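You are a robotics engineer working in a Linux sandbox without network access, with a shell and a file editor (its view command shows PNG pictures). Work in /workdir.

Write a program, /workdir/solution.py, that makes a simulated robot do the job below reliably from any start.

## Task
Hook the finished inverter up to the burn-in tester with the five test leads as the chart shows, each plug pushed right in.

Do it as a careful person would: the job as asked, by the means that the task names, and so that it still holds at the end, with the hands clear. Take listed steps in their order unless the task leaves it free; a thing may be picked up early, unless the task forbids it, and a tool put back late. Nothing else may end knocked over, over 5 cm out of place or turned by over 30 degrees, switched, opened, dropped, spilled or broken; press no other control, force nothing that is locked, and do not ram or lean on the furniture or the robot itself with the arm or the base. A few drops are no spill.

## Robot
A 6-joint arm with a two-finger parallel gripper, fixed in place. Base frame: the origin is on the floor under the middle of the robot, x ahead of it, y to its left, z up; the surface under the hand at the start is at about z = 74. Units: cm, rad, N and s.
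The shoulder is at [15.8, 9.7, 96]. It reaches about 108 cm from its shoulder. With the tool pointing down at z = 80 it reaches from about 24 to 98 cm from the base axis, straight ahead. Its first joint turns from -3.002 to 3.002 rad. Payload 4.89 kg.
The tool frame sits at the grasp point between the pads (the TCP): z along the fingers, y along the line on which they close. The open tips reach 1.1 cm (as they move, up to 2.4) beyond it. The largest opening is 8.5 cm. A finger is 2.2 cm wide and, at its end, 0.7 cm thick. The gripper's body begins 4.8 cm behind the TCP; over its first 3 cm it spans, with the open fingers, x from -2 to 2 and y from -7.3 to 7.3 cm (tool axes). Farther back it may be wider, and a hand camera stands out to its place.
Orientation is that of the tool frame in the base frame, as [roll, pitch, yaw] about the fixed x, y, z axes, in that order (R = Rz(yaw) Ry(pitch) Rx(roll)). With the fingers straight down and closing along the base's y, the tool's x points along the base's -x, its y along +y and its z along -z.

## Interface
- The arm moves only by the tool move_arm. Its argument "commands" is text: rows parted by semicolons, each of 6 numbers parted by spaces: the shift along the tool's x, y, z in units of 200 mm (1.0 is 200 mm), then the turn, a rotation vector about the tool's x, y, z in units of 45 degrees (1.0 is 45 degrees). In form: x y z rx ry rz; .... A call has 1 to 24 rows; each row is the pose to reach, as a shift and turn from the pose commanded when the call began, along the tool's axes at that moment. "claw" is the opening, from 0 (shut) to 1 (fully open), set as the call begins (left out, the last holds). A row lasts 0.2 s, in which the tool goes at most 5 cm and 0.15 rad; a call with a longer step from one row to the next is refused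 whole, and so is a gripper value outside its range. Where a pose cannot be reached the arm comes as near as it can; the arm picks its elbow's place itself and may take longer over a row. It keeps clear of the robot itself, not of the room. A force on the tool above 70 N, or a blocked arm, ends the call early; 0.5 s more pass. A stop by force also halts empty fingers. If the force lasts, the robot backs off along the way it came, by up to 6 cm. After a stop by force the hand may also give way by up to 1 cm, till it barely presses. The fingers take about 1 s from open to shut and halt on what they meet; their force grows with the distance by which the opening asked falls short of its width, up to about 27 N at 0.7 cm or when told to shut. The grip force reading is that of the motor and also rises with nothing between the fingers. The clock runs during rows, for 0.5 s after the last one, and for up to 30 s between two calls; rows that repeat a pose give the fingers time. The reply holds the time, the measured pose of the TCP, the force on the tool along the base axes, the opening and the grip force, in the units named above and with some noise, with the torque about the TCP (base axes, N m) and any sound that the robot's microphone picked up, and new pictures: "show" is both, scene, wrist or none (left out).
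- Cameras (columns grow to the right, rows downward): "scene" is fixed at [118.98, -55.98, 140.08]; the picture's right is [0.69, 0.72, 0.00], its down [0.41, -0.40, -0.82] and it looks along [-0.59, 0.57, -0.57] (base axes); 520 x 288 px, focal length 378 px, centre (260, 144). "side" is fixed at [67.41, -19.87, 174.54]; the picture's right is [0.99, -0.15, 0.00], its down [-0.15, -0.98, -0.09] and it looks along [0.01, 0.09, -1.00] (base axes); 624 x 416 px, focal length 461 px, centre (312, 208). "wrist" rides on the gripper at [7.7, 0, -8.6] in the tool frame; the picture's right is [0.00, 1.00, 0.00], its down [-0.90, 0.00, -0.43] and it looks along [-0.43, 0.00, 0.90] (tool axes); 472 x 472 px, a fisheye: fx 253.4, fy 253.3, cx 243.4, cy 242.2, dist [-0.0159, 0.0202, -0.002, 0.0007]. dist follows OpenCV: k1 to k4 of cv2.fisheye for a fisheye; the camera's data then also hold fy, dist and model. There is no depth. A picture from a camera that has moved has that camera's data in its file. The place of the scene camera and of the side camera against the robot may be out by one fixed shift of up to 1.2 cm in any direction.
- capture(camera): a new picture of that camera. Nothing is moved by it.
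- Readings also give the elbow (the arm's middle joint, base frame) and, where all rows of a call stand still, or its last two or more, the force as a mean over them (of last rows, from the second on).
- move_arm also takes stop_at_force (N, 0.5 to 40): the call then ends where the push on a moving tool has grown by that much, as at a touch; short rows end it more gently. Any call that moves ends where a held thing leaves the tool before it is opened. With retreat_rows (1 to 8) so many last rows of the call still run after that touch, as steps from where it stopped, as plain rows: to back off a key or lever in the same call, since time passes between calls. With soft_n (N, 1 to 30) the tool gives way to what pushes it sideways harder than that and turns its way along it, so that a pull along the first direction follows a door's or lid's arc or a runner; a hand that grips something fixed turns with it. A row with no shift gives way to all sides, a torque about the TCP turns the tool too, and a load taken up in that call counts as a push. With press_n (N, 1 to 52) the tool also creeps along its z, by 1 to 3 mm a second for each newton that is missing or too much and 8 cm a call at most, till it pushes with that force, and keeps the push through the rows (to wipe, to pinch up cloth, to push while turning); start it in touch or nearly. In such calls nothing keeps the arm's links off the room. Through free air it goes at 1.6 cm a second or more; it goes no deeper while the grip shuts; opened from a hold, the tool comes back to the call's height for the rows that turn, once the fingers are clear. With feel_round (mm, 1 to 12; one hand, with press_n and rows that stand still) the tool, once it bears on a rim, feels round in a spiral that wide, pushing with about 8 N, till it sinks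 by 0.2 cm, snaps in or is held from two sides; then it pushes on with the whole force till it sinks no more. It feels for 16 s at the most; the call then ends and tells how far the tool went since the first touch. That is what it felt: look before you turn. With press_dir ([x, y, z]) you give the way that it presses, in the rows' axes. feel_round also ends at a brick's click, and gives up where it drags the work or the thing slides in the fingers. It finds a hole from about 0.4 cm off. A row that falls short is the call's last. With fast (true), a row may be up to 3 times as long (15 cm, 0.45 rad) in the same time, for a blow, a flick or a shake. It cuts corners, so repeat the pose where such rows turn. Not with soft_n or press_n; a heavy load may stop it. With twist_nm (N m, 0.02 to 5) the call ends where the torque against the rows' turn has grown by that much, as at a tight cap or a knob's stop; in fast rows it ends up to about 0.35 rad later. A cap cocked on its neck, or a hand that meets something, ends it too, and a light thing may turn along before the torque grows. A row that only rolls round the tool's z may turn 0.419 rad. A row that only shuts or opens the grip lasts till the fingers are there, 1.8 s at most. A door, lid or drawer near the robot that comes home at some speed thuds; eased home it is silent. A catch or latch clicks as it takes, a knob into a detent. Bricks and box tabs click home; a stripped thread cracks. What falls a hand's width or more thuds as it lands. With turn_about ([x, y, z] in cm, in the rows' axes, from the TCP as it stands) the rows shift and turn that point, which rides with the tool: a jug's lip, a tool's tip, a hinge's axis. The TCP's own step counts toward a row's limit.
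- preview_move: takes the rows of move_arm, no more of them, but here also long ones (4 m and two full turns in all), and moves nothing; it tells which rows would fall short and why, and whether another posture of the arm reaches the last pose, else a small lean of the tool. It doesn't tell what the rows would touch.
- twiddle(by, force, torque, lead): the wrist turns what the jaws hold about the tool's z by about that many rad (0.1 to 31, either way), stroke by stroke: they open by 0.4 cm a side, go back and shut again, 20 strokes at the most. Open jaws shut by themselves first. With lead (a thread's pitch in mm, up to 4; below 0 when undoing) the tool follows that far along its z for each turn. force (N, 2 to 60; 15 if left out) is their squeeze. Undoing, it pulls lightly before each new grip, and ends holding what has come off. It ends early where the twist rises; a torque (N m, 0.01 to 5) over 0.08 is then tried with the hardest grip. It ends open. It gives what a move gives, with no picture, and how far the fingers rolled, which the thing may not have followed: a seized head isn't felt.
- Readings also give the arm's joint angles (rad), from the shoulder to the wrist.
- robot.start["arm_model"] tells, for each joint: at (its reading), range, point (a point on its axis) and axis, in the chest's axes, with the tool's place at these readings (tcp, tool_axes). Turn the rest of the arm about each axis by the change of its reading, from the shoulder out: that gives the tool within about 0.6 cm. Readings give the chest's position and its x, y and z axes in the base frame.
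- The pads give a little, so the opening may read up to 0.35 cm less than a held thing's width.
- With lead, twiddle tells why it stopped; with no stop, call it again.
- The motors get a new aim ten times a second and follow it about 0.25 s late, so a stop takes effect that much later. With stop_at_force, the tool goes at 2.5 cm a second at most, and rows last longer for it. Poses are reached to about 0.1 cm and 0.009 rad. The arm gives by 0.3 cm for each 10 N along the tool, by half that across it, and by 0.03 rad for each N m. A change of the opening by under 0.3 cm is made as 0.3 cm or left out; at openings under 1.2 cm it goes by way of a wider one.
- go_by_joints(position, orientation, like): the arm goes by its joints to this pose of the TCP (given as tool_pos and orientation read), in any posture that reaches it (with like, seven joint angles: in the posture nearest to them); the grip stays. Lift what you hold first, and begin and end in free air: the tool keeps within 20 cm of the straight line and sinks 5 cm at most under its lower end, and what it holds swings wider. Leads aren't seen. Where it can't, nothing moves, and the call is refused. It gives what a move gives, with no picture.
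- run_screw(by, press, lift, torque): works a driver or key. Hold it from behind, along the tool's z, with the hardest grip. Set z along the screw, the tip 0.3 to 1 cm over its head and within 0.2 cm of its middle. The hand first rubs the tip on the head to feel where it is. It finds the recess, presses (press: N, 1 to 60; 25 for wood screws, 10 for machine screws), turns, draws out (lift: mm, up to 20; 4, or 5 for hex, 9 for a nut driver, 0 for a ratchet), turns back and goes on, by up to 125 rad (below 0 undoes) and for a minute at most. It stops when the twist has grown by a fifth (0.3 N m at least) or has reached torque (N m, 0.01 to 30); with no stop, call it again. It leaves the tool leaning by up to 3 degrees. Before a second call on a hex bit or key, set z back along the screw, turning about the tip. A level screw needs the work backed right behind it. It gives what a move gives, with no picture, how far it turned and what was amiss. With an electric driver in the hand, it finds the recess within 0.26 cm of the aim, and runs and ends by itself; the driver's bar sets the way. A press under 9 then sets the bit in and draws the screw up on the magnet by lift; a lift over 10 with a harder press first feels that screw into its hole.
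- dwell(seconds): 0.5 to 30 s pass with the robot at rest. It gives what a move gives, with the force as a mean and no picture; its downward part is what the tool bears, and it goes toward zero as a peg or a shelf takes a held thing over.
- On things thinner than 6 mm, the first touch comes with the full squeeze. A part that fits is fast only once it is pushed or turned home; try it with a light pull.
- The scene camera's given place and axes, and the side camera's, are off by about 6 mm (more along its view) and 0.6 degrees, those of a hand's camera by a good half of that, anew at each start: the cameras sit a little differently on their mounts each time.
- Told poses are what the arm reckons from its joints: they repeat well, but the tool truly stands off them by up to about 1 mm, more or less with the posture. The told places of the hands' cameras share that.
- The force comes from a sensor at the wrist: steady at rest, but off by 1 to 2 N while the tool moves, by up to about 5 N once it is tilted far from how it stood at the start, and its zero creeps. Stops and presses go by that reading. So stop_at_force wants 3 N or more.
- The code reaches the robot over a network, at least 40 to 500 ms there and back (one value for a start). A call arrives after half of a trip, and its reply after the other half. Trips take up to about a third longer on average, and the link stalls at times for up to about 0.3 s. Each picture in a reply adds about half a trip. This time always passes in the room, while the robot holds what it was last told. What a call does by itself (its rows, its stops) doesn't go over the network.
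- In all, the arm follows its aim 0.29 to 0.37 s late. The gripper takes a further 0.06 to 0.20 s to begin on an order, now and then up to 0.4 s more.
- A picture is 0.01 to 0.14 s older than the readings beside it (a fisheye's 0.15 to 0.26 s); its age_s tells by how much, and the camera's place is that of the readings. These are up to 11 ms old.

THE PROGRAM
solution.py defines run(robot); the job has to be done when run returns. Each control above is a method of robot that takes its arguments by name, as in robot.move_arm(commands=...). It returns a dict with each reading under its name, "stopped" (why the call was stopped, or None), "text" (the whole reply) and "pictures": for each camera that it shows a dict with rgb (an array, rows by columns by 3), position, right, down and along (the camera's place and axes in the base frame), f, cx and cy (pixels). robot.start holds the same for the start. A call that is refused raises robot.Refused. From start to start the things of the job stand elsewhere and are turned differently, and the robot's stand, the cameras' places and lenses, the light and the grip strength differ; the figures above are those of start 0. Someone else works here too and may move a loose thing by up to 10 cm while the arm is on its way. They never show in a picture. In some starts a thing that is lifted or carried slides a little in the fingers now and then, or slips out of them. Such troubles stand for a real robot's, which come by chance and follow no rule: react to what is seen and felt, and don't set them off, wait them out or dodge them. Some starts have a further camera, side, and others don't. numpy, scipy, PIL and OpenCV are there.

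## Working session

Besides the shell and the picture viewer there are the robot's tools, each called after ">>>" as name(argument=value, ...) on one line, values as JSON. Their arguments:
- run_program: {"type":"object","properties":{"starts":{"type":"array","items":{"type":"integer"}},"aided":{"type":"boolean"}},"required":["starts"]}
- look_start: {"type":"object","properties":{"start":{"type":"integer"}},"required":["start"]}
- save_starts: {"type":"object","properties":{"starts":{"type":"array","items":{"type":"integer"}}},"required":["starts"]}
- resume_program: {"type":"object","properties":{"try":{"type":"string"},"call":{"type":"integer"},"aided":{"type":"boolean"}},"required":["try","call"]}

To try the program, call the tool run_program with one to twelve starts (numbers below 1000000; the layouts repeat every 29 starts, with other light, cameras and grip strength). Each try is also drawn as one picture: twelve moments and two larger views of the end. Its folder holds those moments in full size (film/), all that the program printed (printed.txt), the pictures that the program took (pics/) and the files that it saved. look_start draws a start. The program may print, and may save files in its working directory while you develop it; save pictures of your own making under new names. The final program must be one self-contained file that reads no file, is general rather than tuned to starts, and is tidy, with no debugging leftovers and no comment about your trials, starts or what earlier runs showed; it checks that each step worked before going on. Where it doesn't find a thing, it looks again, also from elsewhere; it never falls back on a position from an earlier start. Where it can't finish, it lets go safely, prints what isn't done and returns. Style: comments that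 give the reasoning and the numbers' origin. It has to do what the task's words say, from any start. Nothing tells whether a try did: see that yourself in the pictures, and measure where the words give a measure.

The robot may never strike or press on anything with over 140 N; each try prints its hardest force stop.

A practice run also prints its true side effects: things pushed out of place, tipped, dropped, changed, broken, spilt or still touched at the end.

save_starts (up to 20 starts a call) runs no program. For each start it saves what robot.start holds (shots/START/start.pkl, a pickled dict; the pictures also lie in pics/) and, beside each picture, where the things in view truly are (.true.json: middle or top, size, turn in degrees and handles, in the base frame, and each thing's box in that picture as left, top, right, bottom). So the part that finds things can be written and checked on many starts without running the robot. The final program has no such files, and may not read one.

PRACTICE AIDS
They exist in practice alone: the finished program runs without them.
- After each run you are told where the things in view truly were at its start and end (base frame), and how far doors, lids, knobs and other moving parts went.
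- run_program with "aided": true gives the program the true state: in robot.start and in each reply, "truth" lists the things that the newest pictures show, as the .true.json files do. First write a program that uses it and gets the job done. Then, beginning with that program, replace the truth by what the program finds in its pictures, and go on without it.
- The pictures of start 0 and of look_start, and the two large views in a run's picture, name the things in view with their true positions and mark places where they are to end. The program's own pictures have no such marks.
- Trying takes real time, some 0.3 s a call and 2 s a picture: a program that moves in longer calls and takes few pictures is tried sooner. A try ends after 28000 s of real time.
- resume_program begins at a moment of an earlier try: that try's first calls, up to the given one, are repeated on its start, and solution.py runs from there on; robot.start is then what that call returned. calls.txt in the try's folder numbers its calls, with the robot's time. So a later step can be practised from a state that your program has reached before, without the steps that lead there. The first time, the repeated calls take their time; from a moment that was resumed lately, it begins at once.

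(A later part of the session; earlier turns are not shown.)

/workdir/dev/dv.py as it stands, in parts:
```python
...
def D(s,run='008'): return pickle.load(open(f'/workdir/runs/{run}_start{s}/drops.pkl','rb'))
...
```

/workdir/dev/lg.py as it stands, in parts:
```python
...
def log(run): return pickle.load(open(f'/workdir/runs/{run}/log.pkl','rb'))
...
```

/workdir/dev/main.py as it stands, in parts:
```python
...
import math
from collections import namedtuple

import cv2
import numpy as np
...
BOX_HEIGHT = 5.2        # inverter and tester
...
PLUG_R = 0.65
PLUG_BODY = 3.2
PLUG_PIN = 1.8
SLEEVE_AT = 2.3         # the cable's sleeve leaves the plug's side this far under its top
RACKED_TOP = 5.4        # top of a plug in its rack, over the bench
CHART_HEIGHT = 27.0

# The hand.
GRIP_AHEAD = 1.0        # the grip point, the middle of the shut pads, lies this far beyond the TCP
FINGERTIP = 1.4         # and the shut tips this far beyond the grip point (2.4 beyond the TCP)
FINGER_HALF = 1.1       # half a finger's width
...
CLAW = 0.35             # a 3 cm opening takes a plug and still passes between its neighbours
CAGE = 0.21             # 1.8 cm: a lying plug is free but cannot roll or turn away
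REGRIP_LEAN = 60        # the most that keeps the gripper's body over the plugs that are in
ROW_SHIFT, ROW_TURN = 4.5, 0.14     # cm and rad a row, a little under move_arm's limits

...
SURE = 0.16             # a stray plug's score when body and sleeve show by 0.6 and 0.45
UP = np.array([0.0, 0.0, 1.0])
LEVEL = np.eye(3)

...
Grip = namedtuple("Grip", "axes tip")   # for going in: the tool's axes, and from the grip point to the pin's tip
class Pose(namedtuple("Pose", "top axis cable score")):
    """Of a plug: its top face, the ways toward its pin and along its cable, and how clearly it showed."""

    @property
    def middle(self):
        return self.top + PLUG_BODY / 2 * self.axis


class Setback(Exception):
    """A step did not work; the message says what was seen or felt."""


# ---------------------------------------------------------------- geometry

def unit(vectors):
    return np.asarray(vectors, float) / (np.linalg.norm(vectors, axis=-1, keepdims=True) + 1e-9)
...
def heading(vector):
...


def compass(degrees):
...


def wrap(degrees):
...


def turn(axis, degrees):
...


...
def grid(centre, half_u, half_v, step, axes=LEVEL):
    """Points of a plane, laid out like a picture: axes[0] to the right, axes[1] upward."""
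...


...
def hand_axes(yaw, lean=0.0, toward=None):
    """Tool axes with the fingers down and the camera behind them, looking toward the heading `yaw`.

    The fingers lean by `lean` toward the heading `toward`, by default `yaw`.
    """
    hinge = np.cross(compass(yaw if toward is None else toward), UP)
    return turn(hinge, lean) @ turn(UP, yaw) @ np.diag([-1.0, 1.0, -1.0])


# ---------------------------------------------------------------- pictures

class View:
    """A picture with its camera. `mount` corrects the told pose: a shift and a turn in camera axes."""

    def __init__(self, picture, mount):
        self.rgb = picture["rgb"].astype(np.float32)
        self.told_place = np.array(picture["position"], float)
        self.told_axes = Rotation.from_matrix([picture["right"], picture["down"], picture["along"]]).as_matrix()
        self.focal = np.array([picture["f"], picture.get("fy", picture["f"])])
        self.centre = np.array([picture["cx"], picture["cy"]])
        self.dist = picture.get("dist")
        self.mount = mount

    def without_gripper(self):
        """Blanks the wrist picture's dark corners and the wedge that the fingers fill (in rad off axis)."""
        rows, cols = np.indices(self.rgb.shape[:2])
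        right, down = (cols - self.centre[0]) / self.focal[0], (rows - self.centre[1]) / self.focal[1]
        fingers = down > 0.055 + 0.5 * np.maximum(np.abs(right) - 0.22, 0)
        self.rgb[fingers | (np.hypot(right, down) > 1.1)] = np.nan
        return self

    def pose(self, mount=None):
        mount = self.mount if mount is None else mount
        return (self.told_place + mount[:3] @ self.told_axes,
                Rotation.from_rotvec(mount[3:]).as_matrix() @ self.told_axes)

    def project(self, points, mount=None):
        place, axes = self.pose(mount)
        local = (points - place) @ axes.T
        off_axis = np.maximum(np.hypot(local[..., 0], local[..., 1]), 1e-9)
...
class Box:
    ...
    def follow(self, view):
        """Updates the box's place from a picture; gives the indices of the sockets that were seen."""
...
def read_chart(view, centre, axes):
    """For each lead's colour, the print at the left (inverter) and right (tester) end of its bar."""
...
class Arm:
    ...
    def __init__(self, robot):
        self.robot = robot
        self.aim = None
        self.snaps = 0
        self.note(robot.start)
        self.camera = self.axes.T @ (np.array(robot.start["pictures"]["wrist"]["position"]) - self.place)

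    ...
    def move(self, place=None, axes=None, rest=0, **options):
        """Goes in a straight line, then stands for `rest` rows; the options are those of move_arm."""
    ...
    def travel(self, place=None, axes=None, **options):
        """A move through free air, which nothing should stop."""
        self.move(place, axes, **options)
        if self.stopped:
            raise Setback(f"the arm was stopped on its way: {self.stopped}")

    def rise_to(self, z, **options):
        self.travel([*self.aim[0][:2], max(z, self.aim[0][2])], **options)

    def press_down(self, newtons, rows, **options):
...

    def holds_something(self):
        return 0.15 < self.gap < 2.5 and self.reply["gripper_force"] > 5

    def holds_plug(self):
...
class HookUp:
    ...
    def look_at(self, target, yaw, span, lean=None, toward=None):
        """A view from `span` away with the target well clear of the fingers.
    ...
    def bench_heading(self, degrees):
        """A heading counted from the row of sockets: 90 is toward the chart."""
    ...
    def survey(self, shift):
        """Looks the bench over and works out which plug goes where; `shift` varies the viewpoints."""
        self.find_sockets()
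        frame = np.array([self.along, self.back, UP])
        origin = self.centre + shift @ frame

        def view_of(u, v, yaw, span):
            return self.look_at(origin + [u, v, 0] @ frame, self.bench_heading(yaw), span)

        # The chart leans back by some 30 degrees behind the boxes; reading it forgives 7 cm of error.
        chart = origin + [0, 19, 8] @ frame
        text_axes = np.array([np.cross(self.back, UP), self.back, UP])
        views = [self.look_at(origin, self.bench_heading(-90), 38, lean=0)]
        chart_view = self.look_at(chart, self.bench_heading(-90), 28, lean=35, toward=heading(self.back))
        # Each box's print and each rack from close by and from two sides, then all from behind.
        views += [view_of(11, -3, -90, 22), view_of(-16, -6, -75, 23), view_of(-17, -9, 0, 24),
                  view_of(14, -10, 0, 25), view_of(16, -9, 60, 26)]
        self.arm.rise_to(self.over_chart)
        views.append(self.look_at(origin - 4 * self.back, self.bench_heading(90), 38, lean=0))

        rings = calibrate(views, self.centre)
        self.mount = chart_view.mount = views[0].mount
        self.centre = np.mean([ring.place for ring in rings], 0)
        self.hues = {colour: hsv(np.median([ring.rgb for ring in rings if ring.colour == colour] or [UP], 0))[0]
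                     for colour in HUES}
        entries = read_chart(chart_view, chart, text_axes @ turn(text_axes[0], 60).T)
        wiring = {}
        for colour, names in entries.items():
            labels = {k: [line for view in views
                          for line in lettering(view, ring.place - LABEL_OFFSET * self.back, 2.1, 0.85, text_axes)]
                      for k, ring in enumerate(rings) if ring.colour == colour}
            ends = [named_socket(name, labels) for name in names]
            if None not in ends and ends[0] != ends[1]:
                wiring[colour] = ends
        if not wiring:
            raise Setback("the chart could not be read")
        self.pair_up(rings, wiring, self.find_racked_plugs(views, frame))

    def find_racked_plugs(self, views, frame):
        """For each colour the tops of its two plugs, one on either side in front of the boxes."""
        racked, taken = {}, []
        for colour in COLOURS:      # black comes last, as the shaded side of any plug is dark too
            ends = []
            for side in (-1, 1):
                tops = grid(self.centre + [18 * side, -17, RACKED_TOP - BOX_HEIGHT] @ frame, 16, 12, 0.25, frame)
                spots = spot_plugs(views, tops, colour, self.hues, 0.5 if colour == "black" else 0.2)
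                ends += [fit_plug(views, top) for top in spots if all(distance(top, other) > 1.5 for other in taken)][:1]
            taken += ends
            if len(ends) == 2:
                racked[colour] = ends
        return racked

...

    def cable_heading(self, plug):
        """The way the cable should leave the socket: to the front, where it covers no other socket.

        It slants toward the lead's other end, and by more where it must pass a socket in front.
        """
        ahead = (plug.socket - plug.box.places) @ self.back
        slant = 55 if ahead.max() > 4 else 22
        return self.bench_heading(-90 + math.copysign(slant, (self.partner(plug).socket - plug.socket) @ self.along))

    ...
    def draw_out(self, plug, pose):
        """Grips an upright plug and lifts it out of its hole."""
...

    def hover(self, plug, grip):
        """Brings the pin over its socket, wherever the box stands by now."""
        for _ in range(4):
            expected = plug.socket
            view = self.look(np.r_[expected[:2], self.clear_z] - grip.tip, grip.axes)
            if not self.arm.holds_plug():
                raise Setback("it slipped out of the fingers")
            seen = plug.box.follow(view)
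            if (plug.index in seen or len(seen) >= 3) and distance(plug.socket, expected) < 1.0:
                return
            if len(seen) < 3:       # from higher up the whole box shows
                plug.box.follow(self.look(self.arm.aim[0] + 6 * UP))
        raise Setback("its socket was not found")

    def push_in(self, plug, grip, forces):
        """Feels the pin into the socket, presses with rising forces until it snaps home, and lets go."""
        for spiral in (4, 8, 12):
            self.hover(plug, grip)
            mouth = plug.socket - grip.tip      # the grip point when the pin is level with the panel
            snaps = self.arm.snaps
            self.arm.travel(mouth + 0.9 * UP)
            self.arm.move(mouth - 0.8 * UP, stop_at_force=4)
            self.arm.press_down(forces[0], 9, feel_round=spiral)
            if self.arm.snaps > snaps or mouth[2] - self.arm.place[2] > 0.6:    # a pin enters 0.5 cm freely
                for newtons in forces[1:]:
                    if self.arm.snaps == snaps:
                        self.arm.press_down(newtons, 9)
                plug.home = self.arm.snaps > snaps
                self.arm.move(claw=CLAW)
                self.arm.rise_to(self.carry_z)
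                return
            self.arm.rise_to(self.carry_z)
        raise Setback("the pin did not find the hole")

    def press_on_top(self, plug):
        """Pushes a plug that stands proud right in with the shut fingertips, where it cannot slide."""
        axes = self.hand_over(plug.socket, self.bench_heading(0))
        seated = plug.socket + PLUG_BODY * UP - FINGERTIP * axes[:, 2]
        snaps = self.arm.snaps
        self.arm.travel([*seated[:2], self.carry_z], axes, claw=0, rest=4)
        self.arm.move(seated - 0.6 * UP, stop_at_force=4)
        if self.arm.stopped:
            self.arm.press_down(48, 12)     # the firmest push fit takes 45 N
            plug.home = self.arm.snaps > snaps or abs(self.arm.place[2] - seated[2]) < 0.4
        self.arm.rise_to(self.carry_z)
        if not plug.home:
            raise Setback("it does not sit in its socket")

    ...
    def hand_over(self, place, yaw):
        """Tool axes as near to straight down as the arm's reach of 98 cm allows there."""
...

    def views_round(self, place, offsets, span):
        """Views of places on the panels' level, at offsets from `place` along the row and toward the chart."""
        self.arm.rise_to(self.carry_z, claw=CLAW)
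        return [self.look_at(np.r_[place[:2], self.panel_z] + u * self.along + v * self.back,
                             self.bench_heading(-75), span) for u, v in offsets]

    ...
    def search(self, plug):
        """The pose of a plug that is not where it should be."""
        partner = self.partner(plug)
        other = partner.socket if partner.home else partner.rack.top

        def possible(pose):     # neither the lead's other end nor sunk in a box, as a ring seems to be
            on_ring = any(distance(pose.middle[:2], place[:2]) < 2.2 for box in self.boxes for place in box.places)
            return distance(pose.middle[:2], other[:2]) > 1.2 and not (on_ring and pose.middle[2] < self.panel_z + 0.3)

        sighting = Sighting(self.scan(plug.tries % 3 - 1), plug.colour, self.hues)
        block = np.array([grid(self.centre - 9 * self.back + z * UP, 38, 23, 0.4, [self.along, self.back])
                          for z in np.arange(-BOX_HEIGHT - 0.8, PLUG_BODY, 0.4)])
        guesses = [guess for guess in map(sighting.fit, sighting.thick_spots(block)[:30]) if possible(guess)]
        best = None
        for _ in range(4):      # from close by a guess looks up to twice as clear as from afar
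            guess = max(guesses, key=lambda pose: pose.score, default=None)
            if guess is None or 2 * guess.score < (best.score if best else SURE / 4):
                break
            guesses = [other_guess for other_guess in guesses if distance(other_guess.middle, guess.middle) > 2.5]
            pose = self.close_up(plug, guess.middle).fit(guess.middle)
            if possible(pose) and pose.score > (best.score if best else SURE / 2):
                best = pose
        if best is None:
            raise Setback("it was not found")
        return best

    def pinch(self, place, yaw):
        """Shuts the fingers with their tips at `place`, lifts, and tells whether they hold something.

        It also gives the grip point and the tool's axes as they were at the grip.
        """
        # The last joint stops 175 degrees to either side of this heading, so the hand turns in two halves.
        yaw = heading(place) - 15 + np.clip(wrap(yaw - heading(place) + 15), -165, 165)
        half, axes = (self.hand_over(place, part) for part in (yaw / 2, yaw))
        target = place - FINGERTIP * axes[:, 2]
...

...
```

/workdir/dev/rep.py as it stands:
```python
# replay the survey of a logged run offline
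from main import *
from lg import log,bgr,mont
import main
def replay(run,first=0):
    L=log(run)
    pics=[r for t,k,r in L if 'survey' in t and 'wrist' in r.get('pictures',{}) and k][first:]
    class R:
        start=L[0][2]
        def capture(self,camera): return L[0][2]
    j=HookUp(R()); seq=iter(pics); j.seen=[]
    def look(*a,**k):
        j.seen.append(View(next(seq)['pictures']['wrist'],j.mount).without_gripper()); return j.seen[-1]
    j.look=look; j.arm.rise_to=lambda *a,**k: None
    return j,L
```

```bash
cd /workdir/dev; sed -n '/def regrip/,$p' main.py; cat force.py; cat spy.py; cat lg.py; cat sh.py; cat dv.py
```

```text
    def regrip(self, top, axis):
        """Lays the plug flat and swings the hand down round it, so that it can be held upright afterwards.

        The fingers open only a little meanwhile: between them the cable cannot turn the plug away.
        """
        yaw, first = self.bench_heading(0), 90 - math.degrees(math.atan2(axis[0], axis[2]))
        axes = hand_axes(yaw, -first)
        laid = self.free_spot + PLUG_R * UP     # its top face; the pin points toward the robot
        self.arm.travel([*(laid - axes @ top)[:2], self.carry_z], axes)
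        self.arm.move(laid - axes @ top, stop_at_force=4)
        if not self.arm.holds_plug():
            raise Setback("it slipped out of the fingers")
        self.arm.move(claw=CAGE)
        # The fingertips' low corner moves up to 1.2 cm along the plug, late enough to miss the sleeve.
        for lean in np.linspace(first, REGRIP_LEAN, 4)[1:]:
            axes = hand_axes(yaw, -lean)
            corner = self.free_spot + (0.6 - 1.8 * (lean / REGRIP_LEAN) ** 2) * self.along + 0.25 * UP
            self.arm.travel(corner + axes @ [FINGER_HALF, 0, -FINGERTIP], axes)
        self.arm.move(self.arm.aim[0] - 0.8 * UP, stop_at_force=4)
        self.arm.travel(self.arm.place + 0.05 * UP)
        self.arm.move(claw=0)
        if not self.arm.holds_plug():
            raise Setback("it was missed at the second grip")
        # A turn of 30 degrees keeps the hand, which leans toward the robot, off the row of sockets.
        upright = turn(UP, 30) @ turn(np.cross(self.along, UP), 90)
        tip = laid - (PLUG_BODY + PLUG_PIN) * self.along - self.arm.place
        self.arm.rise_to(self.carry_z + 1)
        return Grip(upright @ axes, upright @ tip)

    def let_go(self):
        """Opens the hand safely: what it holds is first set down, slanting so that it falls flat."""
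        if self.arm.holds_something():
            with contextlib.suppress(Setback):      # else it is set down where the hand is
                self.arm.rise_to(self.carry_z)
                self.arm.travel([*self.free_spot[:2], self.carry_z], hand_axes(self.bench_heading(0), -40))
            self.arm.move([*self.arm.place[:2], self.panel_z - BOX_HEIGHT], stop_at_force=4)
        self.arm.move(claw=CLAW)
        self.arm.move([*self.arm.place[:2], max(self.arm.place[2], self.carry_z)])

    def stand_in_socket(self, plug, pose):
        """Stands a stray plug loosely in its socket, from where it can be gripped as in its rack."""
        top, axis = self.pick_up(plug, pose)
        if pose.score < SURE or not self.arm.holds_plug() or not -0.5 < axis[2] < 0.7:
            raise Setback("it lay awkwardly and is first laid flat")
        self.push_in(plug, self.regrip(top, axis), [14])

    # ------------------------------------------------------------ all of it

    def connect(self, plug):
        """One try at getting a plug home, from wherever it is."""
        pose = self.sight_in_rack(plug) if plug.tries == 1 else self.search(plug)
        upright = pose.axis[2] < -0.95
        if not (upright and distance(pose.top[:2], plug.socket[:2]) < 0.8):
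            if not (upright and distance(pose.top, plug.rack.top) < 1.5 and plug.tries % 3):
                self.stand_in_socket(plug, pose)
                if plug.home:
                    return
                top = plug.socket + (PLUG_BODY + 0.8) * UP
                pose = self.close_up(plug, top).with_cable(top, -UP)
            self.push_in(plug, self.draw_out(plug, pose), [30, 40])
        if not plug.home:
            self.press_on_top(plug)

    def connect_lead(self, ends):
        """While one end goes in the other is still racked, so the order with more slack is taken.

        The ends take turns after three tries: putting one in also draws a stray one to a new place.
        """
        order = min(ends, ends[::-1], key=lambda pair: distance(pair[0].socket, pair[1].rack.top))
        for plug in order * 2:
            for _ in range(3):
                if plug.home:
                    break
                plug.tries += 1
                try:
                    self.connect(plug)
                except (Setback, self.robot.Refused) as setback:
                    print(f"The {plug.name}: {setback}.")
                    self.let_go()

    def check(self):
        """Looks whether the plugs that went in still stand in their sockets; true if all ten do."""
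        views = self.scan()
        for colour, ends in self.leads.items():
            for plug in ends:
                plug.home = plug.home and Sighting(views, colour, self.hues).stands_in(plug.socket)
        return all(plug.home for ends in self.leads.values() for plug in ends)

    def work(self):
        for shift in ([0, 0, 0], [2, -2, 2], [-2, 1, -2], [0, -3, 0]):
            try:
                self.survey(np.array(shift))
            except Setback as setback:
                print(f"Survey: {setback}.")
            if len(self.leads) == len(COLOURS):
                break
        for _ in range(3 if self.leads else 0):
            # The lead nearest the boxes goes first, so that none is drawn across a racked one.
            for ends in sorted(self.leads.values(), key=lambda pair: -pair[0].rack.top @ self.back):
                self.connect_lead(ends)
            if self.check():
                break

    def report(self):
        undone = [f"{colour} lead" for colour in COLOURS if colour not in self.leads]
        undone += [plug.name for ends in self.leads.values() for plug in ends if not plug.home]
        print("Not done: " + ", ".join(undone) + "." if undone else "All five leads are plugged in.")


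def run(robot):
    job = HookUp(robot)
    try:
        job.work()
    except (Setback, robot.Refused) as setback:
        print(f"Stopped: {setback}.")
        job.let_go()
    job.report()

_plain = run
def run(robot):
    seed = int(abs(robot.start['pictures']['scene']['position'][0]) * 1000)
    rng = np.random.default_rng(seed)
    draw, travel, search = HookUp.draw_out, Arm.travel, HookUp.search
    plan = {(c, ['inverter', 'tester'][rng.integers(2)]): rng.uniform(0, 1) ** 1.5 * 2 for c in rng.choice(COLOURS, NDROPS, replace=False)}
    state = dict(phase=None)
    def draw_out(self, plug, pose):
        state.update(phase=plan.pop((plug.colour, plug.box.name), None), count=0)
        return draw(self, plug, pose)
    def dropping(self, place=None, axes=None, **kw):
        if state['phase'] is not None and self.holds_plug():
            state['count'] += 1
            f = state['phase'] - (state['count'] - 2)
            if f < 1:
                state['phase'] = None; p0, R0 = self.aim
                R = R0 if axes is None else R0 @ Rotation.from_rotvec(f * Rotation.from_matrix(R0.T @ axes).as_rotvec()).as_matrix()
                travel(self, p0 + f * (np.array(place) - p0), R)
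                self.move(claw=0.22, rest=2); self.move(claw=0)
                raise Setback('FORCED DROP')
        travel(self, place, axes, **kw)
    def searching(self, plug):
        p = search(self, plug)
        print(' found', (p.middle - self.centre + [71, 5.2, 79.2]).round(1), 'tilt %d pin %d score %.2f' % (np.degrees(np.arccos(-p.axis[2])), heading(p.axis), p.score))
        return p
    HookUp.draw_out, Arm.travel, HookUp.search = draw_out, dropping, searching
    try: _plain(robot)
    finally: HookUp.draw_out, Arm.travel, HookUp.search = draw, travel, search
NDROPS = 3

_run = run
def run(robot):
    import pickle, inspect
    log = [('start', {}, robot.start)]
    class Spy:
        start = robot.start
        Refused = robot.Refused
        def __getattr__(self, name):
            def call(**kw):
                reply = getattr(robot, name)(**kw)
                fr = inspect.stack()[1:8]
                plug = next((f.frame.f_locals['plug'] for f in fr if 'plug' in f.frame.f_locals), None)
                tag = '<'.join(f.function for f in fr if f.function not in ('move', 'travel', 'run', 'work', '_run', '<module>'))
                log.append(((plug.colour + ' ' + plug.box.name[0].upper() + ' ' if plug else '') + tag, kw, reply))
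                return reply
            return call
    try:
        _run(Spy())
    finally:
        pickle.dump(log, open('log.pkl', 'wb'))
import pickle,numpy as np,cv2,sys
from m import mont
from scipy.spatial.transform import Rotation
np.set_printoptions(precision=2,suppress=True,linewidth=220)
def log(run): return pickle.load(open(f'/workdir/runs/{run}/log.pkl','rb'))
def G(r): return np.array(r['tool_pos'])+Rotation.from_euler('xyz',r['orientation']).as_matrix()[:,2]
def bgr(r,cam='wrist'): return r['pictures'][cam]['rgb'][:,:,::-1].copy()
def show(L,a=0,b=None,pref=''):
    for i,(t,k,r) in list(enumerate(L))[a:b]:
        if 'tool_pos' in r and t.startswith(pref):
            print(i,t[:44],{x:y for x,y in k.items() if x not in('commands','press_dir')},'t%.0f'%r['time'],G(r),'F',r['ft_force'],'gap',r['finger_gap'],r['gripper_force'],r.get('heard',''),r.get('the tool went since the first touch',''),(r['stopped'] or '')[:50])
if __name__=='__main__':
    show(log(sys.argv[1]),int(sys.argv[2]),int(sys.argv[3]))
from lg import *
def rows(L,a,b):
    for i in range(a,b):
        t,k,r=L[i]
        if 'tool_pos' not in r: continue
        R=Rotation.from_euler('xyz',r['orientation']).as_matrix()
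        print(i,t.replace('dropping<','')[:26],' '.join(f'{x[:4]}={y}' for x,y in k.items() if x not in('commands','press_dir','show')),G(r).round(1),'l%d'%np.degrees(np.arccos(min(1,-R[2,2]))),'F',r['ft_force'],'g',r['finger_gap'],r['gripper_force'],r.get('heard',''),(r['stopped'] or '')[15:40])
import pickle,numpy as np,cv2,sys
from m import mont
from lg import bgr
def D(s,run='008'): return pickle.load(open(f'/workdir/runs/{run}_start{s}/drops.pkl','rb'))
if __name__=='__main__':
    ims=[]
    for s in [200,201,202,203,204]:
        for d in D(s):
            t=d['truth']
            if t and len(d['reps'])>2:
                from main import View
                r=d['reps'][2]; v=View(r['pictures']['wrist'],d['mount']); p=v.project(np.array(t['centre']))
                im=cv2.getRectSubPix(bgr(r),(130,130),tuple(map(float,p))); im=cv2.resize(im,None,fx=2,fy=2,interpolation=cv2.INTER_CUBIC)
                cv2.putText(im,f"{s} {d['colour']} {t['tilt']}",(3,14),0,0.5,(0,255,255),1); ims.append(im)
    while len(ims)%6: ims.append(ims[0]*0)
    cv2.imwrite('/workdir/view/drops.png',np.vstack([np.hstack(ims[i:i+6]) for i in range(0,len(ims),6)]))
    print(t)
```

```bash
cd /workdir/dev; cat m.py; cat tl2.py; python -c "
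from dv import *
import os
for run,ss in (('008',range(200,205)),('009',range(205,211)),('010',[208])):
  for s in ss:
    if not os.path.exists(f'/workdir/runs/{run}_start{s}/drops.pkl'): continue
    for d in D(s,run):
        t=d['truth']
        print(run,s,d['colour'],len(d['reps']),{k:v for k,v in (t or {}).items() if k in('name','centre','tilt','turn')}, np.round(d.get('centre',0),1))
print(d.keys(), t)
"
```

```text
import sys,cv2,numpy as np,glob,os
def mont(ims,cols,out):
    H=max(i.shape[0] for i in ims);W=max(i.shape[1] for i in ims)
    rows=(len(ims)+cols-1)//cols
    M=np.zeros((H*rows,W*cols,3),np.uint8)
    for k,i in enumerate(ims): M[k//cols*H:k//cols*H+i.shape[0],k%cols*W:k%cols*W+i.shape[1]]=i
    cv2.imwrite(out,M)
if __name__=='__main__':
    out=sys.argv[1]; cols=int(sys.argv[2]); sc=float(sys.argv[3]); crop=eval(sys.argv[4])
    ims=[]
    for f in sys.argv[5:]:
        im=cv2.imread(f)
        if crop: im=im[crop[1]:crop[3],crop[0]:crop[2]]
        im=cv2.resize(im,None,fx=sc,fy=sc,interpolation=cv2.INTER_CUBIC if sc>=1 else cv2.INTER_AREA)
        cv2.putText(im,os.path.basename(f)[:-4],(3,14),0,0.45,(0,255,255),1); ims.append(im)
    mont(ims,cols,out)
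from main import *
from dv import D
np.set_printoptions(precision=2,suppress=True,linewidth=200)
pres=[];abse=[]
for s,run in [(s,'009') for s in range(205,211)]+[(208,'010')]:
    for d in D(s,run):
        V=[View(r['pictures']['wrist'],d['mount']).without_gripper() for r in d['reps']]
        S=Sighting(V[:6],d['colour'],d['hues'])
        for places,cols in d['sockets']:
            for q,c in zip(places,cols):
                if c==d['colour']:
                    top=q+(PLUG_BODY-0.2)*UP
                    sc=[np.tanh(1.5*(np.median(v.sample(top+0.3*spokes(8)[None],l))-np.median(v.sample(q+2.2*spokes(16)[None],l)))) for v,l in S.pictures]
                    (pres if distance(q,d['fixed'])<0.6 else abse).append((float(agreed(sc)),np.nanmin(sc),np.isfinite(sc).sum()))
                    if distance(q,d['fixed'])<0.6 and agreed(sc)<0.7: print(s,d['colour'],np.array(sc))
print(np.sort(pres,0).T,'\n',np.sort(abse,0).T)
008 200 green 4 {'name': 'green plug', 'centre': [61.7, 21.9, 79.8], 'tilt': 90} [75.8 20.1 79.2]
008 200 blue 4 {'name': 'blue plug', 'centre': [85.3, 19.3, 79.8], 'tilt': 90} [75.8 20.1 79.2]
008 200 brown 4 {'name': 'brown plug', 'centre': [92.0, 13.2, 76.4], 'tilt': 20} [75.8 20.1 79.2]
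008 200 black 4 {'name': 'black plug', 'centre': [52.8, 11.4, 76.8], 'tilt': 90} [75.8 20.1 79.2]
008 200 red 4 {'name': 'red plug', 'centre': [92.5, 10.0, 77.4], 'tilt': 63} [75.8 20.1 79.2]
008 201 green 4 {'name': 'green plug', 'centre': [100.5, -1.1, 76.5], 'tilt': 3} [80.8  5.1 79.3]
008 201 blue 4 {'name': 'blue plug', 'centre': [92.8, 3.6, 79.8], 'tilt': 90} [80.8  5.1 79.3]
008 201 brown 4 {'name': 'brown plug', 'centre': [96.7, -2.3, 77.7], 'tilt': 55} [80.8  5.1 79.3]
008 201 black 4 {'name': 'black plug', 'centre': [58.2, -2.4, 76.8], 'tilt': 90} [80.8  5.1 79.3]
008 201 red 4 {'name': 'red plug', 'centre': [82.5, 13.3, 79.8], 'tilt': 91} [80.8  5.1 79.3]
008 202 green 4 {'name': 'green plug', 'centre': [96.3, 6.5, 76.8], 'tilt': 90} [75.9 15.2 79.1]
008 202 blue 4 {'name': 'blue plug', 'centre': [82.9, 13.3, 79.8], 'tilt': 90} [75.9 15.2 79.1]
008 202 brown 4 {'name': 'brown plug', 'centre': [91.1, 11.2, 79.8], 'tilt': 90} [75.9 15.2 79.1]
008 202 black 4 {'name': 'black plug', 'centre': [50.8, 1.9, 76.8], 'tilt': 90} [75.9 15.2 79.1]
008 202 red 4 {'name': 'red plug', 'centre': [90.7, 6.6, 75.8], 'tilt': 45} [75.9 15.2 79.1]
008 203 green 4 {'name': 'green plug', 'centre': [91.6, -1.7, 76.2], 'tilt': 29} [70.9  5.1 79.1]
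008 203 blue 4 {'name': 'blue plug', 'centre': [93.1, -5.6, 76.8], 'tilt': 90} [70.9  5.1 79.1]
008 203 brown 4 {'name': 'brown plug', 'centre': [48.3, -9.6, 76.9], 'tilt': 89} [70.9  5.1 79.1]
008 203 black 4 {'name': 'black plug', 'centre': [78.2, 12.1, 79.8], 'tilt': 90} [70.9  5.1 79.1]
008 203 red 4 {'name': 'red plug', 'centre': [80.2, 7.8, 79.8], 'tilt': 90} [70.9  5.1 79.1]
008 204 green 4 {'name': 'green plug', 'centre': [85.7, -2.1, 79.9], 'tilt': 82} [70.9  0.1 79.4]
008 204 blue 4 {'name': 'blue plug', 'centre': [58.5, -1.2, 79.8], 'tilt': 90} [70.9  0.1 79.4]
008 204 brown 4 {'name': 'brown plug', 'centre': [55.6, -0.2, 80.0], 'tilt': 75} [70.9  0.1 79.4]
008 204 black 4 {'name': 'black plug', 'centre': [45.3, -11.8, 76.8], 'tilt': 90} [70.9  0.1 79.4]
008 204 red 4 {'name': 'red plug', 'centre': [88.6, -12.4, 78.1], 'tilt': 41} [70.9  0.1 79.4]
009 205 green 10 {'name': 'green plug', 'centre': [101.0, 8.5, 76.5], 'tilt': 12} [80.9 15.2 79.2]
009 205 blue 10 {'name': 'blue plug', 'centre': [55.8, 2.8, 76.8], 'tilt': 90} [80.9 15.2 79.2]
009 205 brown 10 {'name': 'brown plug', 'centre': [99.9, -0.9, 77.4], 'tilt': 62} [80.9 15.2 79.2]
009 205 black 10 {'name': 'black plug', 'centre': [56.8, 5.3, 76.8], 'tilt': 90} [80.9 15.2 79.2]
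009 205 red 10 {'name': 'red plug', 'centre': [56.8, -7.9, 75.6], 'tilt': 52} [80.9 15.2 79.2]
009 206 green 10 {'name': 'green plug', 'centre': [92.7, 1.0, 80.0], 'tilt': 74} [75.8  5.3 79.2]
009 206 blue 10 {'name': 'blue plug', 'centre': [51.6, -4.2, 76.8], 'tilt': 90} [75.8  5.3 79.2]
009 206 brown 10 {'name': 'brown plug', 'centre': [95.2, -10.6, 77.3], 'tilt': 64} [75.8  5.3 79.2]
009 206 black 10 {'name': 'black plug', 'centre': [50.1, -11.4, 76.8], 'tilt': 90} [75.8  5.3 79.2]
009 206 red 10 {'name': 'red plug', 'centre': [86.6, -13.1, 74.9], 'tilt': 70} [75.8  5.3 79.2]
009 207 green 10 {'name': 'green plug', 'centre': [53.3, -6.7, 76.2], 'tilt': 31} [75.9  0.1 79.4]
009 207 blue 10 {'name': 'blue plug', 'centre': [50.6, -8.9, 76.8], 'tilt': 91} [75.9  0.1 79.4]
009 207 brown 10 {'name': 'brown plug', 'centre': [95.2, -14.9, 77.1], 'tilt': 70} [75.9  0.1 79.4]
009 207 black 10 {'name': 'black plug', 'centre': [50.3, -15.9, 76.8], 'tilt': 90} [75.9  0.1 79.4]
009 207 red 10 {'name': 'red plug', 'centre': [52.2, -23.3, 75.4], 'tilt': 57} [75.9  0.1 79.4]
009 208 green 10 {'name': 'green plug', 'centre': [53.5, 1.0, 76.9], 'tilt': 1} [75.9 10.2 79.1]
009 208 blue 10 {'name': 'blue plug', 'centre': [97.6, 1.8, 76.8], 'tilt': 91} [75.9 10.2 79.1]
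009 208 brown 10 {'name': 'brown plug', 'centre': [93.2, 3.6, 76.5], 'tilt': 11} [75.9 10.2 79.1]
009 208 black 10 {'name': 'black plug', 'centre': [52.8, -1.8, 76.9], 'tilt': 88} [75.9 10.2 79.1]
009 208 red 10 {'name': 'red plug', 'centre': [88.5, -6.2, 74.8], 'tilt': 75} [75.9 10.2 79.1]
009 209 green 10 {'name': 'green plug', 'centre': [48.7, 2.0, 76.8], 'tilt': 91} [70.8 10.1 79.4]
009 209 blue 10 {'name': 'blue plug', 'centre': [92.8, -0.8, 76.8], 'tilt': 90} [70.8 10.1 79.4]
009 209 brown 10 {'name': 'brown plug', 'centre': [51.4, 1.6, 76.0], 'tilt': 38} [70.8 10.1 79.4]
009 209 black 10 {'name': 'black plug', 'centre': [85.5, 7.2, 81.1], 'tilt': 40} [70.8 10.1 79.4]
009 209 red 10 {'name': 'red plug', 'centre': [82.6, -5.5, 74.6], 'tilt': 90} [70.8 10.1 79.4]
009 210 green 10 {'name': 'green plug', 'centre': [58.5, 1.0, 76.9], 'tilt': 1} [80.8 10.1 79.3]
009 210 blue 10 {'name': 'blue plug', 'centre': [56.3, 0.2, 76.8], 'tilt': 90} [80.8 10.1 79.3]
009 210 brown 10 {'name': 'brown plug', 'centre': [63.4, 5.8, 80.0], 'tilt': 77} [80.8 10.1 79.3]
009 210 black 10 {'name': 'black plug', 'centre': [59.7, 4.8, 79.8], 'tilt': 90} [80.8 10.1 79.3]
009 210 red 10 {'name': 'red plug', 'centre': [57.5, -13.0, 75.5], 'tilt': 56} [80.8 10.1 79.3]
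010 208 green 10 {'name': 'green plug', 'centre': [53.4, 1.0, 76.9], 'tilt': 1} [75.9 10.1 79.4]
010 208 blue 10 {'name': 'blue plug', 'centre': [97.6, 1.9, 76.8], 'tilt': 91} [75.9 10.1 79.4]
010 208 brown 10 {'name': 'brown plug', 'centre': [95.3, 0.1, 77.0], 'tilt': 93} [75.9 10.1 79.4]
010 208 black 10 {'name': 'black plug', 'centre': [50.5, -1.5, 76.8], 'tilt': 90} [75.9 10.1 79.4]
010 208 red 10 {'name': 'red plug', 'centre': [88.5, -6.2, 74.8], 'tilt': 75} [75.9 10.1 79.4]
dict_keys(['colour', 'side', 'fixed', 'truth', 'reps', 'mount', 'hues', 'centre', 'sockets']) {'name': 'red plug', 'centre': [88.5, -6.2, 74.8], 'size': [1.3, 1.2, 5.0], 'yaw': 152.0, 'tilt': 75, 'foot_top_z': [73.4, 76.2]}
```

View /workdir/start0/pics/000_scene.png

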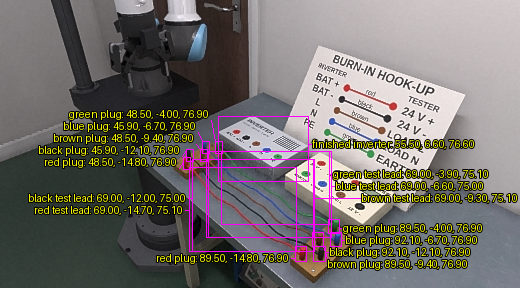

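```bash
cd /workdir/dev; cp main.py main_v2.py; cat > edit.py <<'EOF'
s = open('main_v2.py').read()
def rep(a, b):
    global s
    assert s.count(a) == 1, (s.count(a), a)
    s = s.replace(a, b)
def between(a, b, new):
    global s
    i = s.index(a); j = s.index(b, i)
    s = s[:i] + new + s[j:]

rep('''CHART_HEIGHT = 27.0
''', '''CHART_HEIGHT = 27.0
CHART_AT = (0, 16.5, 8)     # a point of the chart from the middle of the sockets: along their row, back and up
''')
rep('''CAGE = 0.21             # 1.8 cm: a lying plug is free but cannot roll or turn away
REGRIP_LEAN = 60        # the most that keeps the gripper's body over the plugs that are in
''', '''MOST_LEAN = 63          # at a socket this still keeps the gripper's body over the plugs that are in
WRIST_REACH = 93        # from the base axis; 98 with the tool straight down, 5 less with it leaning back
''')
rep('''    return turn(hinge, lean) @ turn(UP, yaw) @ np.diag([-1.0, 1.0, -1.0])
''', '''    return turn(hinge, lean) @ turn(UP, yaw) @ np.diag([-1.0, 1.0, -1.0])


def overreach(place, axes):
    """By how much the wrist, 25 cm behind the grip point, would be too far from the base axis."""
    return max(np.hypot(*(place - 25 * axes[:, 2])[:2]) - WRIST_REACH, 0)


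def within_reach(place, axes):
    """Those tool axes, leaning away from the robot as far as the reach demands: 2.3 degrees for each cm."""
    return turn(np.cross(place, UP), 2.3 * overreach(place, axes)) @ axes


def wrist_roll(place, yaw):
    """Roughly the angle of the arm's last joint, which stops at 175; the arm's plane is 15 off the hand."""
    return wrap(yaw - heading(place) + 15)


def allowed_yaw(place, yaw):
    return yaw - wrist_roll(place, yaw) + np.clip(wrist_roll(place, yaw), -165, 165)


def inside_hand(points, camera):
    """Which points, in the tool's axes and from the grip point, lie in the hand when it is opened to CLAW.

    The outline is that of body, linkage, knuckles and fingers; the last 0.3 cm of the tips may touch.
    """
    x, y, z = np.abs(points[:, 0]), np.abs(points[:, 1]), points[:, 2]
    stations = (-8.8, -5.8, -3.3, -2.7, 0.2, FINGERTIP - 0.3)
    return ((x < np.interp(z, stations, (3.8, 2.0, 1.2, 1.2, 1.2, 1.2), right=0))
            & (y < np.interp(z, stations, (6.6, 6.0, 4.9, 3.0, 2.75, 2.3))) & ((y > 0.9) | (z < -3.3))
            | (np.linalg.norm(points - camera, axis=1) < 3))
''')
rep('''    def middle(self):
        return self.top + PLUG_BODY / 2 * self.axis
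''', '''    def middle(self):
        return self.top + PLUG_BODY / 2 * self.axis

    def seen_from(self, place, axes):
        return Pose(*np.array([self.top - place, self.axis, self.cable]) @ axes, self.score)

    @property
    def lean(self):
        """For a pose in the tool's axes: the hand's lean at which the plug is upright."""
        return math.degrees(math.atan2(self.axis[0], self.axis[2]))
''')
rep('''        self.aim = None
''', '''        self.aim = None
        self.held = None        # the pose of the plug that was last gripped, in the tool's axes
''')
rep('''        """A move through free air, which nothing should stop."""
        self.move(place, axes, **options)
''', '''        """A move through free air, which nothing should stop."""
        if axes is not None:
            middle = (self.aim[0] + place) / 2
            now, then = (wrist_roll(middle, heading(-frame[:, 0])) for frame in (self.aim[1], axes))
            if abs(then - now) > 150:       # the short way round might lead past the last joint's stop
                self.travel(middle, within_reach(middle, hand_axes(heading(-axes[:, 0]) - (then - now) / 2)))
        self.move(place, axes, **options)
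''')
rep('''    def holds_something(self):
''', '''    def shut_on(self, pose):
        self.move(claw=0)
        self.held = pose.seen_from(self.place, self.axes)

    def holds_something(self):
''')
rep('''    @property
    def over_chart(self):''', '''    @property
    def frame(self):
        return np.array([self.along, self.back, UP])

    @property
    def chart_axes(self):
        """Right, up and outward on the chart, which leans back by some 30 degrees behind the boxes."""
        right = np.cross(self.back, UP)
        return np.array([right, self.back, UP]) @ turn(right, 60).T

    @property
    def over_chart(self):''')
rep('''        frame = np.array([self.along, self.back, UP])
        origin = self.centre + shift @ frame

        def view_of(u, v, yaw, span):
            return self.look_at(origin + [u, v, 0] @ frame, self.bench_heading(yaw), span)

        # The chart leans back by some 30 degrees behind the boxes; reading it forgives 7 cm of error.
        chart = origin + [0, 19, 8] @ frame
        text_axes = np.array([np.cross(self.back, UP), self.back, UP])
''', '''        origin = self.centre + shift @ self.frame

        def view_of(u, v, yaw, span):
            return self.look_at(origin + [u, v, 0] @ self.frame, self.bench_heading(yaw), span)

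        chart = origin + CHART_AT @ self.frame      # reading it forgives 7 cm of error
        text_axes = np.array([np.cross(self.back, UP), self.back, UP])
''')
rep("read_chart(chart_view, chart, text_axes @ turn(text_axes[0], 60).T)", "read_chart(chart_view, chart, self.chart_axes)")
rep("self.find_racked_plugs(views, frame))", "self.find_racked_plugs(views))")
rep("def find_racked_plugs(self, views, frame):", "def find_racked_plugs(self, views):")
rep('''                tops = grid(self.centre + [18 * side, -17, RACKED_TOP - BOX_HEIGHT] @ frame, 16, 12, 0.25, frame)
''', '''                middle = self.centre + [18 * side, -17, RACKED_TOP - BOX_HEIGHT] @ self.frame
                tops = grid(middle, 16, 12, 0.25, self.frame)
''')
rep('''    def cable_heading(self, plug):''', '''    def behind_front_row(self, plug):
        return np.max((plug.socket - plug.box.places) @ self.back)

    def cable_heading(self, plug):''')
rep('''        ahead = (plug.socket - plug.box.places) @ self.back
        slant = 55 if ahead.max() > 4 else 22
''', '''        slant = 55 if self.behind_front_row(plug) > 4 else 22
''')
between('''        self.arm.move(claw=0)
        if not self.arm.holds_plug():
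            raise Setback(f"the fingers shut''', '''    def hover(self''', '''        self.arm.shut_on(pose._replace(axis=-UP))
        if not self.arm.holds_plug():
            raise Setback(f"the fingers shut to {self.arm.gap} cm, not on the plug")
        # Once the pin is out it rises toward the other end, which keeps the lead slack, and away
        # from the bench's edge, as far as 9 cm short of the sockets.
        self.arm.travel(self.arm.aim[0] + (PLUG_PIN + 0.6) * UP)
        ahead = top + 5 * plug.rack.cable + max((self.centre - top) @ self.back - 9, 0) * self.back
        self.arm.travel([*ahead[:2], self.clear_z - self.upright_grip(plug).tip[2]])

    def upright_grip(self, plug):
        """How to hold the gripped plug upright, with its cable as near to its heading as the arm allows.

        The hand faces away from the robot. If it has to lean back, it comes from the front or from
        the far side, since any other way would bring the arm's wrist down onto the boxes.
        """
        held = self.arm.held

        def cost(axes):
            return abs(wrap(heading(axes @ held.cable) - self.cable_heading(plug))) + 50 * overreach(plug.socket, axes)

        yaws = range(-70, 71) if held.lean > -10 else range(-115, 1)
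        axes = min((hand_axes(self.bench_heading(yaw), held.lean) for yaw in yaws), key=cost)
        tip = held.top + (PLUG_BODY + PLUG_PIN) * held.axis
        return Grip(axes, axes @ (tip * [1, 0, 1]))     # the pads centre the plug between them

''')
rep('''            seen = plug.box.follow(view)
''', '''            if self.arm.held.lean <= -10:       # the fingers hide the rings; the search has just seen them
                return
            seen = plug.box.follow(view)
''')
rep('''    def push_in(self, plug, grip, forces):
        """Feels the pin into the socket, presses with rising forces until it snaps home, and lets go."""
''', '''    def push_in(self, plug, forces):
        """Feels the pin into the socket, presses with rising forces until it snaps home, and lets go."""
        grip = self.upright_grip(plug)
''')
rep('''            self.arm.travel(mouth + 0.9 * UP)
''', '''            self.arm.travel(mouth + 1.2 * UP)
''')
rep('''            if self.arm.snaps > snaps or mouth[2] - self.arm.place[2] > 0.6:    # a pin enters 0.5 cm freely
''', '''            sunk = mouth[2] - self.arm.place[2] > 0.6       # a pin enters 0.5 cm freely
            if self.arm.snaps > snaps or (sunk and self.arm.holds_plug()):
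''')
rep("axes = self.hand_over(plug.socket, self.bench_heading(0))", "axes = within_reach(plug.socket, hand_axes(self.bench_heading(0)))")
between('''    @property
    def free_spot''', '''    def views_round''', '')
rep('''[grid(self.centre - 9 * self.back + z * UP, 38, 23, 0.4, [self.along, self.back])''', '''[grid(self.centre - 9 * self.back + z * UP, 38, 23, 0.4, self.frame)''')
rep('''            raise Setback("it was not found")
        return best
''', '''            raise Setback("it was not found")
        if abs(best.axis[2]) < 0.14:    # the tilt is seen to 8 degrees, so such a plug lies flat
            level = compass(heading(best.axis))
            return best._replace(top=best.middle - PLUG_BODY / 2 * level, axis=level)
        return best
''')
between('''    def pinch(self''', '''    # ------------------------------------------------------------ all of it''', '''    def obstacles(self):
        """Points on the chart and on the tops of the boxes, of the racks and of the plugs that stand in them."""
        def slab(places, margin):
            local = np.array(places) @ self.frame.T
            low, high = local.min(0), local.max(0)
            return grid((low + high) / 2 @ self.frame, *(high - low)[:2] / 2 + margin, 0.3, self.frame)

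        parts = [grid(self.centre + CHART_AT @ self.frame, 25, 20, 1.0, self.chart_axes),
                 slab([place for box in self.boxes for place in box.places], 4.0)]
        for plugs in zip(*self.leads.values()):
            parts.append(slab([plug.rack.top - PLUG_BODY * UP for plug in plugs], 1.75))
            parts += [slab([plug.socket + PLUG_BODY * UP if plug.home else plug.rack.top], PLUG_R)
                      for plug in plugs if plug.home or not plug.tries]
        return np.concatenate([part.reshape(-1, 3) for part in parts])

    def ways_to_grip(self, pose):
        """Grip points and tool axes for a stray plug: on its body, its pin and its cable, the best first.

        Best is one with room for the hand, and then one from which the plug can be held upright.
        """
        sleeve = pose.top + SLEEVE_AT * pose.axis
        points = np.r_[self.obstacles(), sleeve + np.linspace(1.0, 2.4, 6)[:, None] * pose.cable]
        # An upright plug mostly leans on the front of a box, so there the fingers close along the row.
        toward_pin = heading(pose.axis + 0.25 * pose.axis[2] * self.back)

        def way(spot, yaw, lean, on_body):
            axes = within_reach(spot, hand_axes(allowed_yaw(spot, yaw), lean))
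            # The fingertips' lowest corner goes 0.5 cm under the spot, which is 0.15 over a plug's bed.
            place = spot - FINGERTIP * axes[:, 2] + (FINGER_HALF * abs(axes[2, 0]) - 0.5) * UP
            crowding = inside_hand((points - place) @ axes, self.arm.camera).sum()
            fit = on_body and self.can_go_in(pose.seen_from(place, axes))
            return (crowding, not fit, abs(wrist_roll(spot, yaw)) > 100), place, axes

        spots = [(pose.top + depth * pose.axis, toward_pin, depth < SLEEVE_AT) for depth in (1.3, 0.7, 4.4)]
        spots += [(sleeve + out * pose.cable, heading(pose.cable), False) for out in (2.1, 3.2)]
        ways = [min((way(spot, yaw + about, lean, on_body) for lean in (0, 14, 90 - MOST_LEAN + 1, -20)
                     for about in (0, 180)), key=itemgetter(0)) for spot, yaw, on_body in spots]
        return [(place, axes) for _, place, axes in sorted(ways, key=itemgetter(0))]

    @staticmethod
    def can_go_in(held):
        """Whether the plug's pose in the hand is known and lets the hand, camera and all, clear the panel."""
        return held.score >= SURE and -MOST_LEAN <= held.lean <= 25

    def pick_up(self, pose):
        """Lifts a stray plug; where the fingers do not get down beside it, the next way is tried."""
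        for place, axes in self.ways_to_grip(pose):
            above = [*place[:2], self.carry_z]
            self.arm.travel(above, axes, claw=CLAW)
            self.arm.move(place - 0.3 * UP, stop_at_force=4)
            if self.arm.stopped:    # shutting moves the tips on a little
                self.arm.travel(self.arm.place + 0.2 * UP)
            if self.arm.place[2] < place[2] + 0.6:
                self.arm.shut_on(pose)
            self.arm.travel(above)
            if self.arm.holds_something():
                return
        raise Setback("the fingers could not get hold of it")

    def stand_in_socket(self, plug, pose):
        """Stands a stray plug loosely in its socket, from where it can be gripped as in its rack."""
        self.pick_up(pose)
        if not (self.arm.holds_plug() and self.can_go_in(self.arm.held)):
            raise Setback("it lay awkwardly and is first laid on its box")
        self.push_in(plug, [14])

    def lay_aside(self, plug):
        """Carries the plug over the bare strip behind its box's front row, where the hand has room.

        Its cable is turned to the front, a little differently each time.
        """
        held, yaw = self.arm.held, heading(-self.arm.axes[:, 0])
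        spot = plug.socket + (4.5 - self.behind_front_row(plug)) * self.back
        swing = wrap(self.cable_heading(plug) + 30 * (plug.tries % 3 - 1) - heading(hand_axes(yaw) @ held.cable))
        roll = wrist_roll(spot, yaw)
        axes = within_reach(spot, hand_axes(yaw - roll + np.clip(roll + swing, -150, 150)))
        self.arm.rise_to(self.carry_z)
        self.arm.travel([*(spot - axes @ held.middle)[:2], self.carry_z], axes)

    def let_go(self):
        """Opens the hand safely: what it holds is first set down."""
        if self.arm.holds_something():
            self.arm.move([*self.arm.place[:2], self.panel_z - BOX_HEIGHT], stop_at_force=4)
        self.arm.move(claw=CLAW)
        self.arm.move([*self.arm.place[:2], max(self.arm.place[2], self.carry_z)])

''')
rep('''            self.push_in(plug, self.draw_out(plug, pose), [30, 40])
''', '''            self.draw_out(plug, pose)
            self.push_in(plug, [30, 40])
''')
rep('''        for plug in order * 2:
            for _ in range(3):
                if plug.home:
                    break
''', '''        for plug in order * 3:
            for _ in range(3):
                if plug.home or plug.tries >= MOST_TRIES:
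                    break
''')
rep('''                    print(f"The {plug.name}: {setback}.")
''', '''                    print(f"The {plug.name}: {setback}.")
                    if self.arm.holds_something():
                        with contextlib.suppress(Setback):      # else it is set down where the hand is
                            self.lay_aside(plug)
''')
rep('''UP = np.array([0.0, 0.0, 1.0])
''', '''MOST_TRIES = 9          # for each plug; a stray one usually takes two or three
UP = np.array([0.0, 0.0, 1.0])
''')
rep('''from collections import namedtuple
''', '''from collections import namedtuple
from operator import itemgetter
''')
open('main.py', 'w').write(s)
EOF
python edit.py && python -c "import main" && wc -l main.py; cat rp.py; python - <<'EOF'
import sys; sys.path.insert(0,'/workdir/dev')
from lg import *
import glob
print(sorted(glob.glob('/workdir/runs/013*')))
L=log('013_start211'); print(len(L)); print(L[0][2].keys()); print([ (k,type(v)) for k,v in L[5][2].items()])
print([t for t in L[0][2]['truth']][:3])
EOF
```

```text
1132 main.py
from rep import *
for s in (100,108):
    j,L=replay(f'007_start{s}'); j.survey(np.zeros(3)); print(len(j.leads), j.free_spot)
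['/workdir/runs/013_start211', '/workdir/runs/013_start212']
1859
dict_keys(['stopped', 'text', 'time', 'tool_pos', 'orientation', 'ft_force', 'ft_torque', 'finger_gap', 'gripper_force', 'joint angles', 'elbow', 'chest position', 'chest axes', 'truth', 'pictures', 'arm_model'])
[('stopped', <class 'NoneType'>), ('text', <class 'str'>), ('time', <class 'float'>), ('tool_pos', <class 'list'>), ('orientation', <class 'list'>), ('ft_force', <class 'list'>), ('ft_torque', <class 'list'>), ('finger_gap', <class 'float'>), ('gripper_force', <class 'float'>), ('joint angles', <class 'list'>), ('elbow', <class 'list'>), ("joints allow a turn about the tool's z of", <class 'list'>), ('chest position', <class 'list'>), ('chest axes', <class 'list'>), ('truth', <class 'list'>), ('pictures', <class 'dict'>)]
[{'name': 'red test lead', 'centre': [74.0, 0.3, 75.1], 'corners': [[55.0, 0.2, 77.1], [93.0, 0.2, 77.1], [93.0, 0.2, 77.1], [55.0, 0.2, 77.1]], 'top_z': 77.3}, {'name': 'red plug', 'centre': [53.5, 0.2, 76.9], 'size': [1.3, 1.2, 5.0], 'yaw': 0.0, 'tilt': 0, 'foot_top_z': [74.4, 79.4]}, {'name': 'red plug', 'centre': [94.5, 0.2, 76.9], 'size': [1.3, 1.2, 5.0], 'yaw': 180.0, 'tilt': 0, 'foot_top_z': [74.4, 79.4]}]
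```

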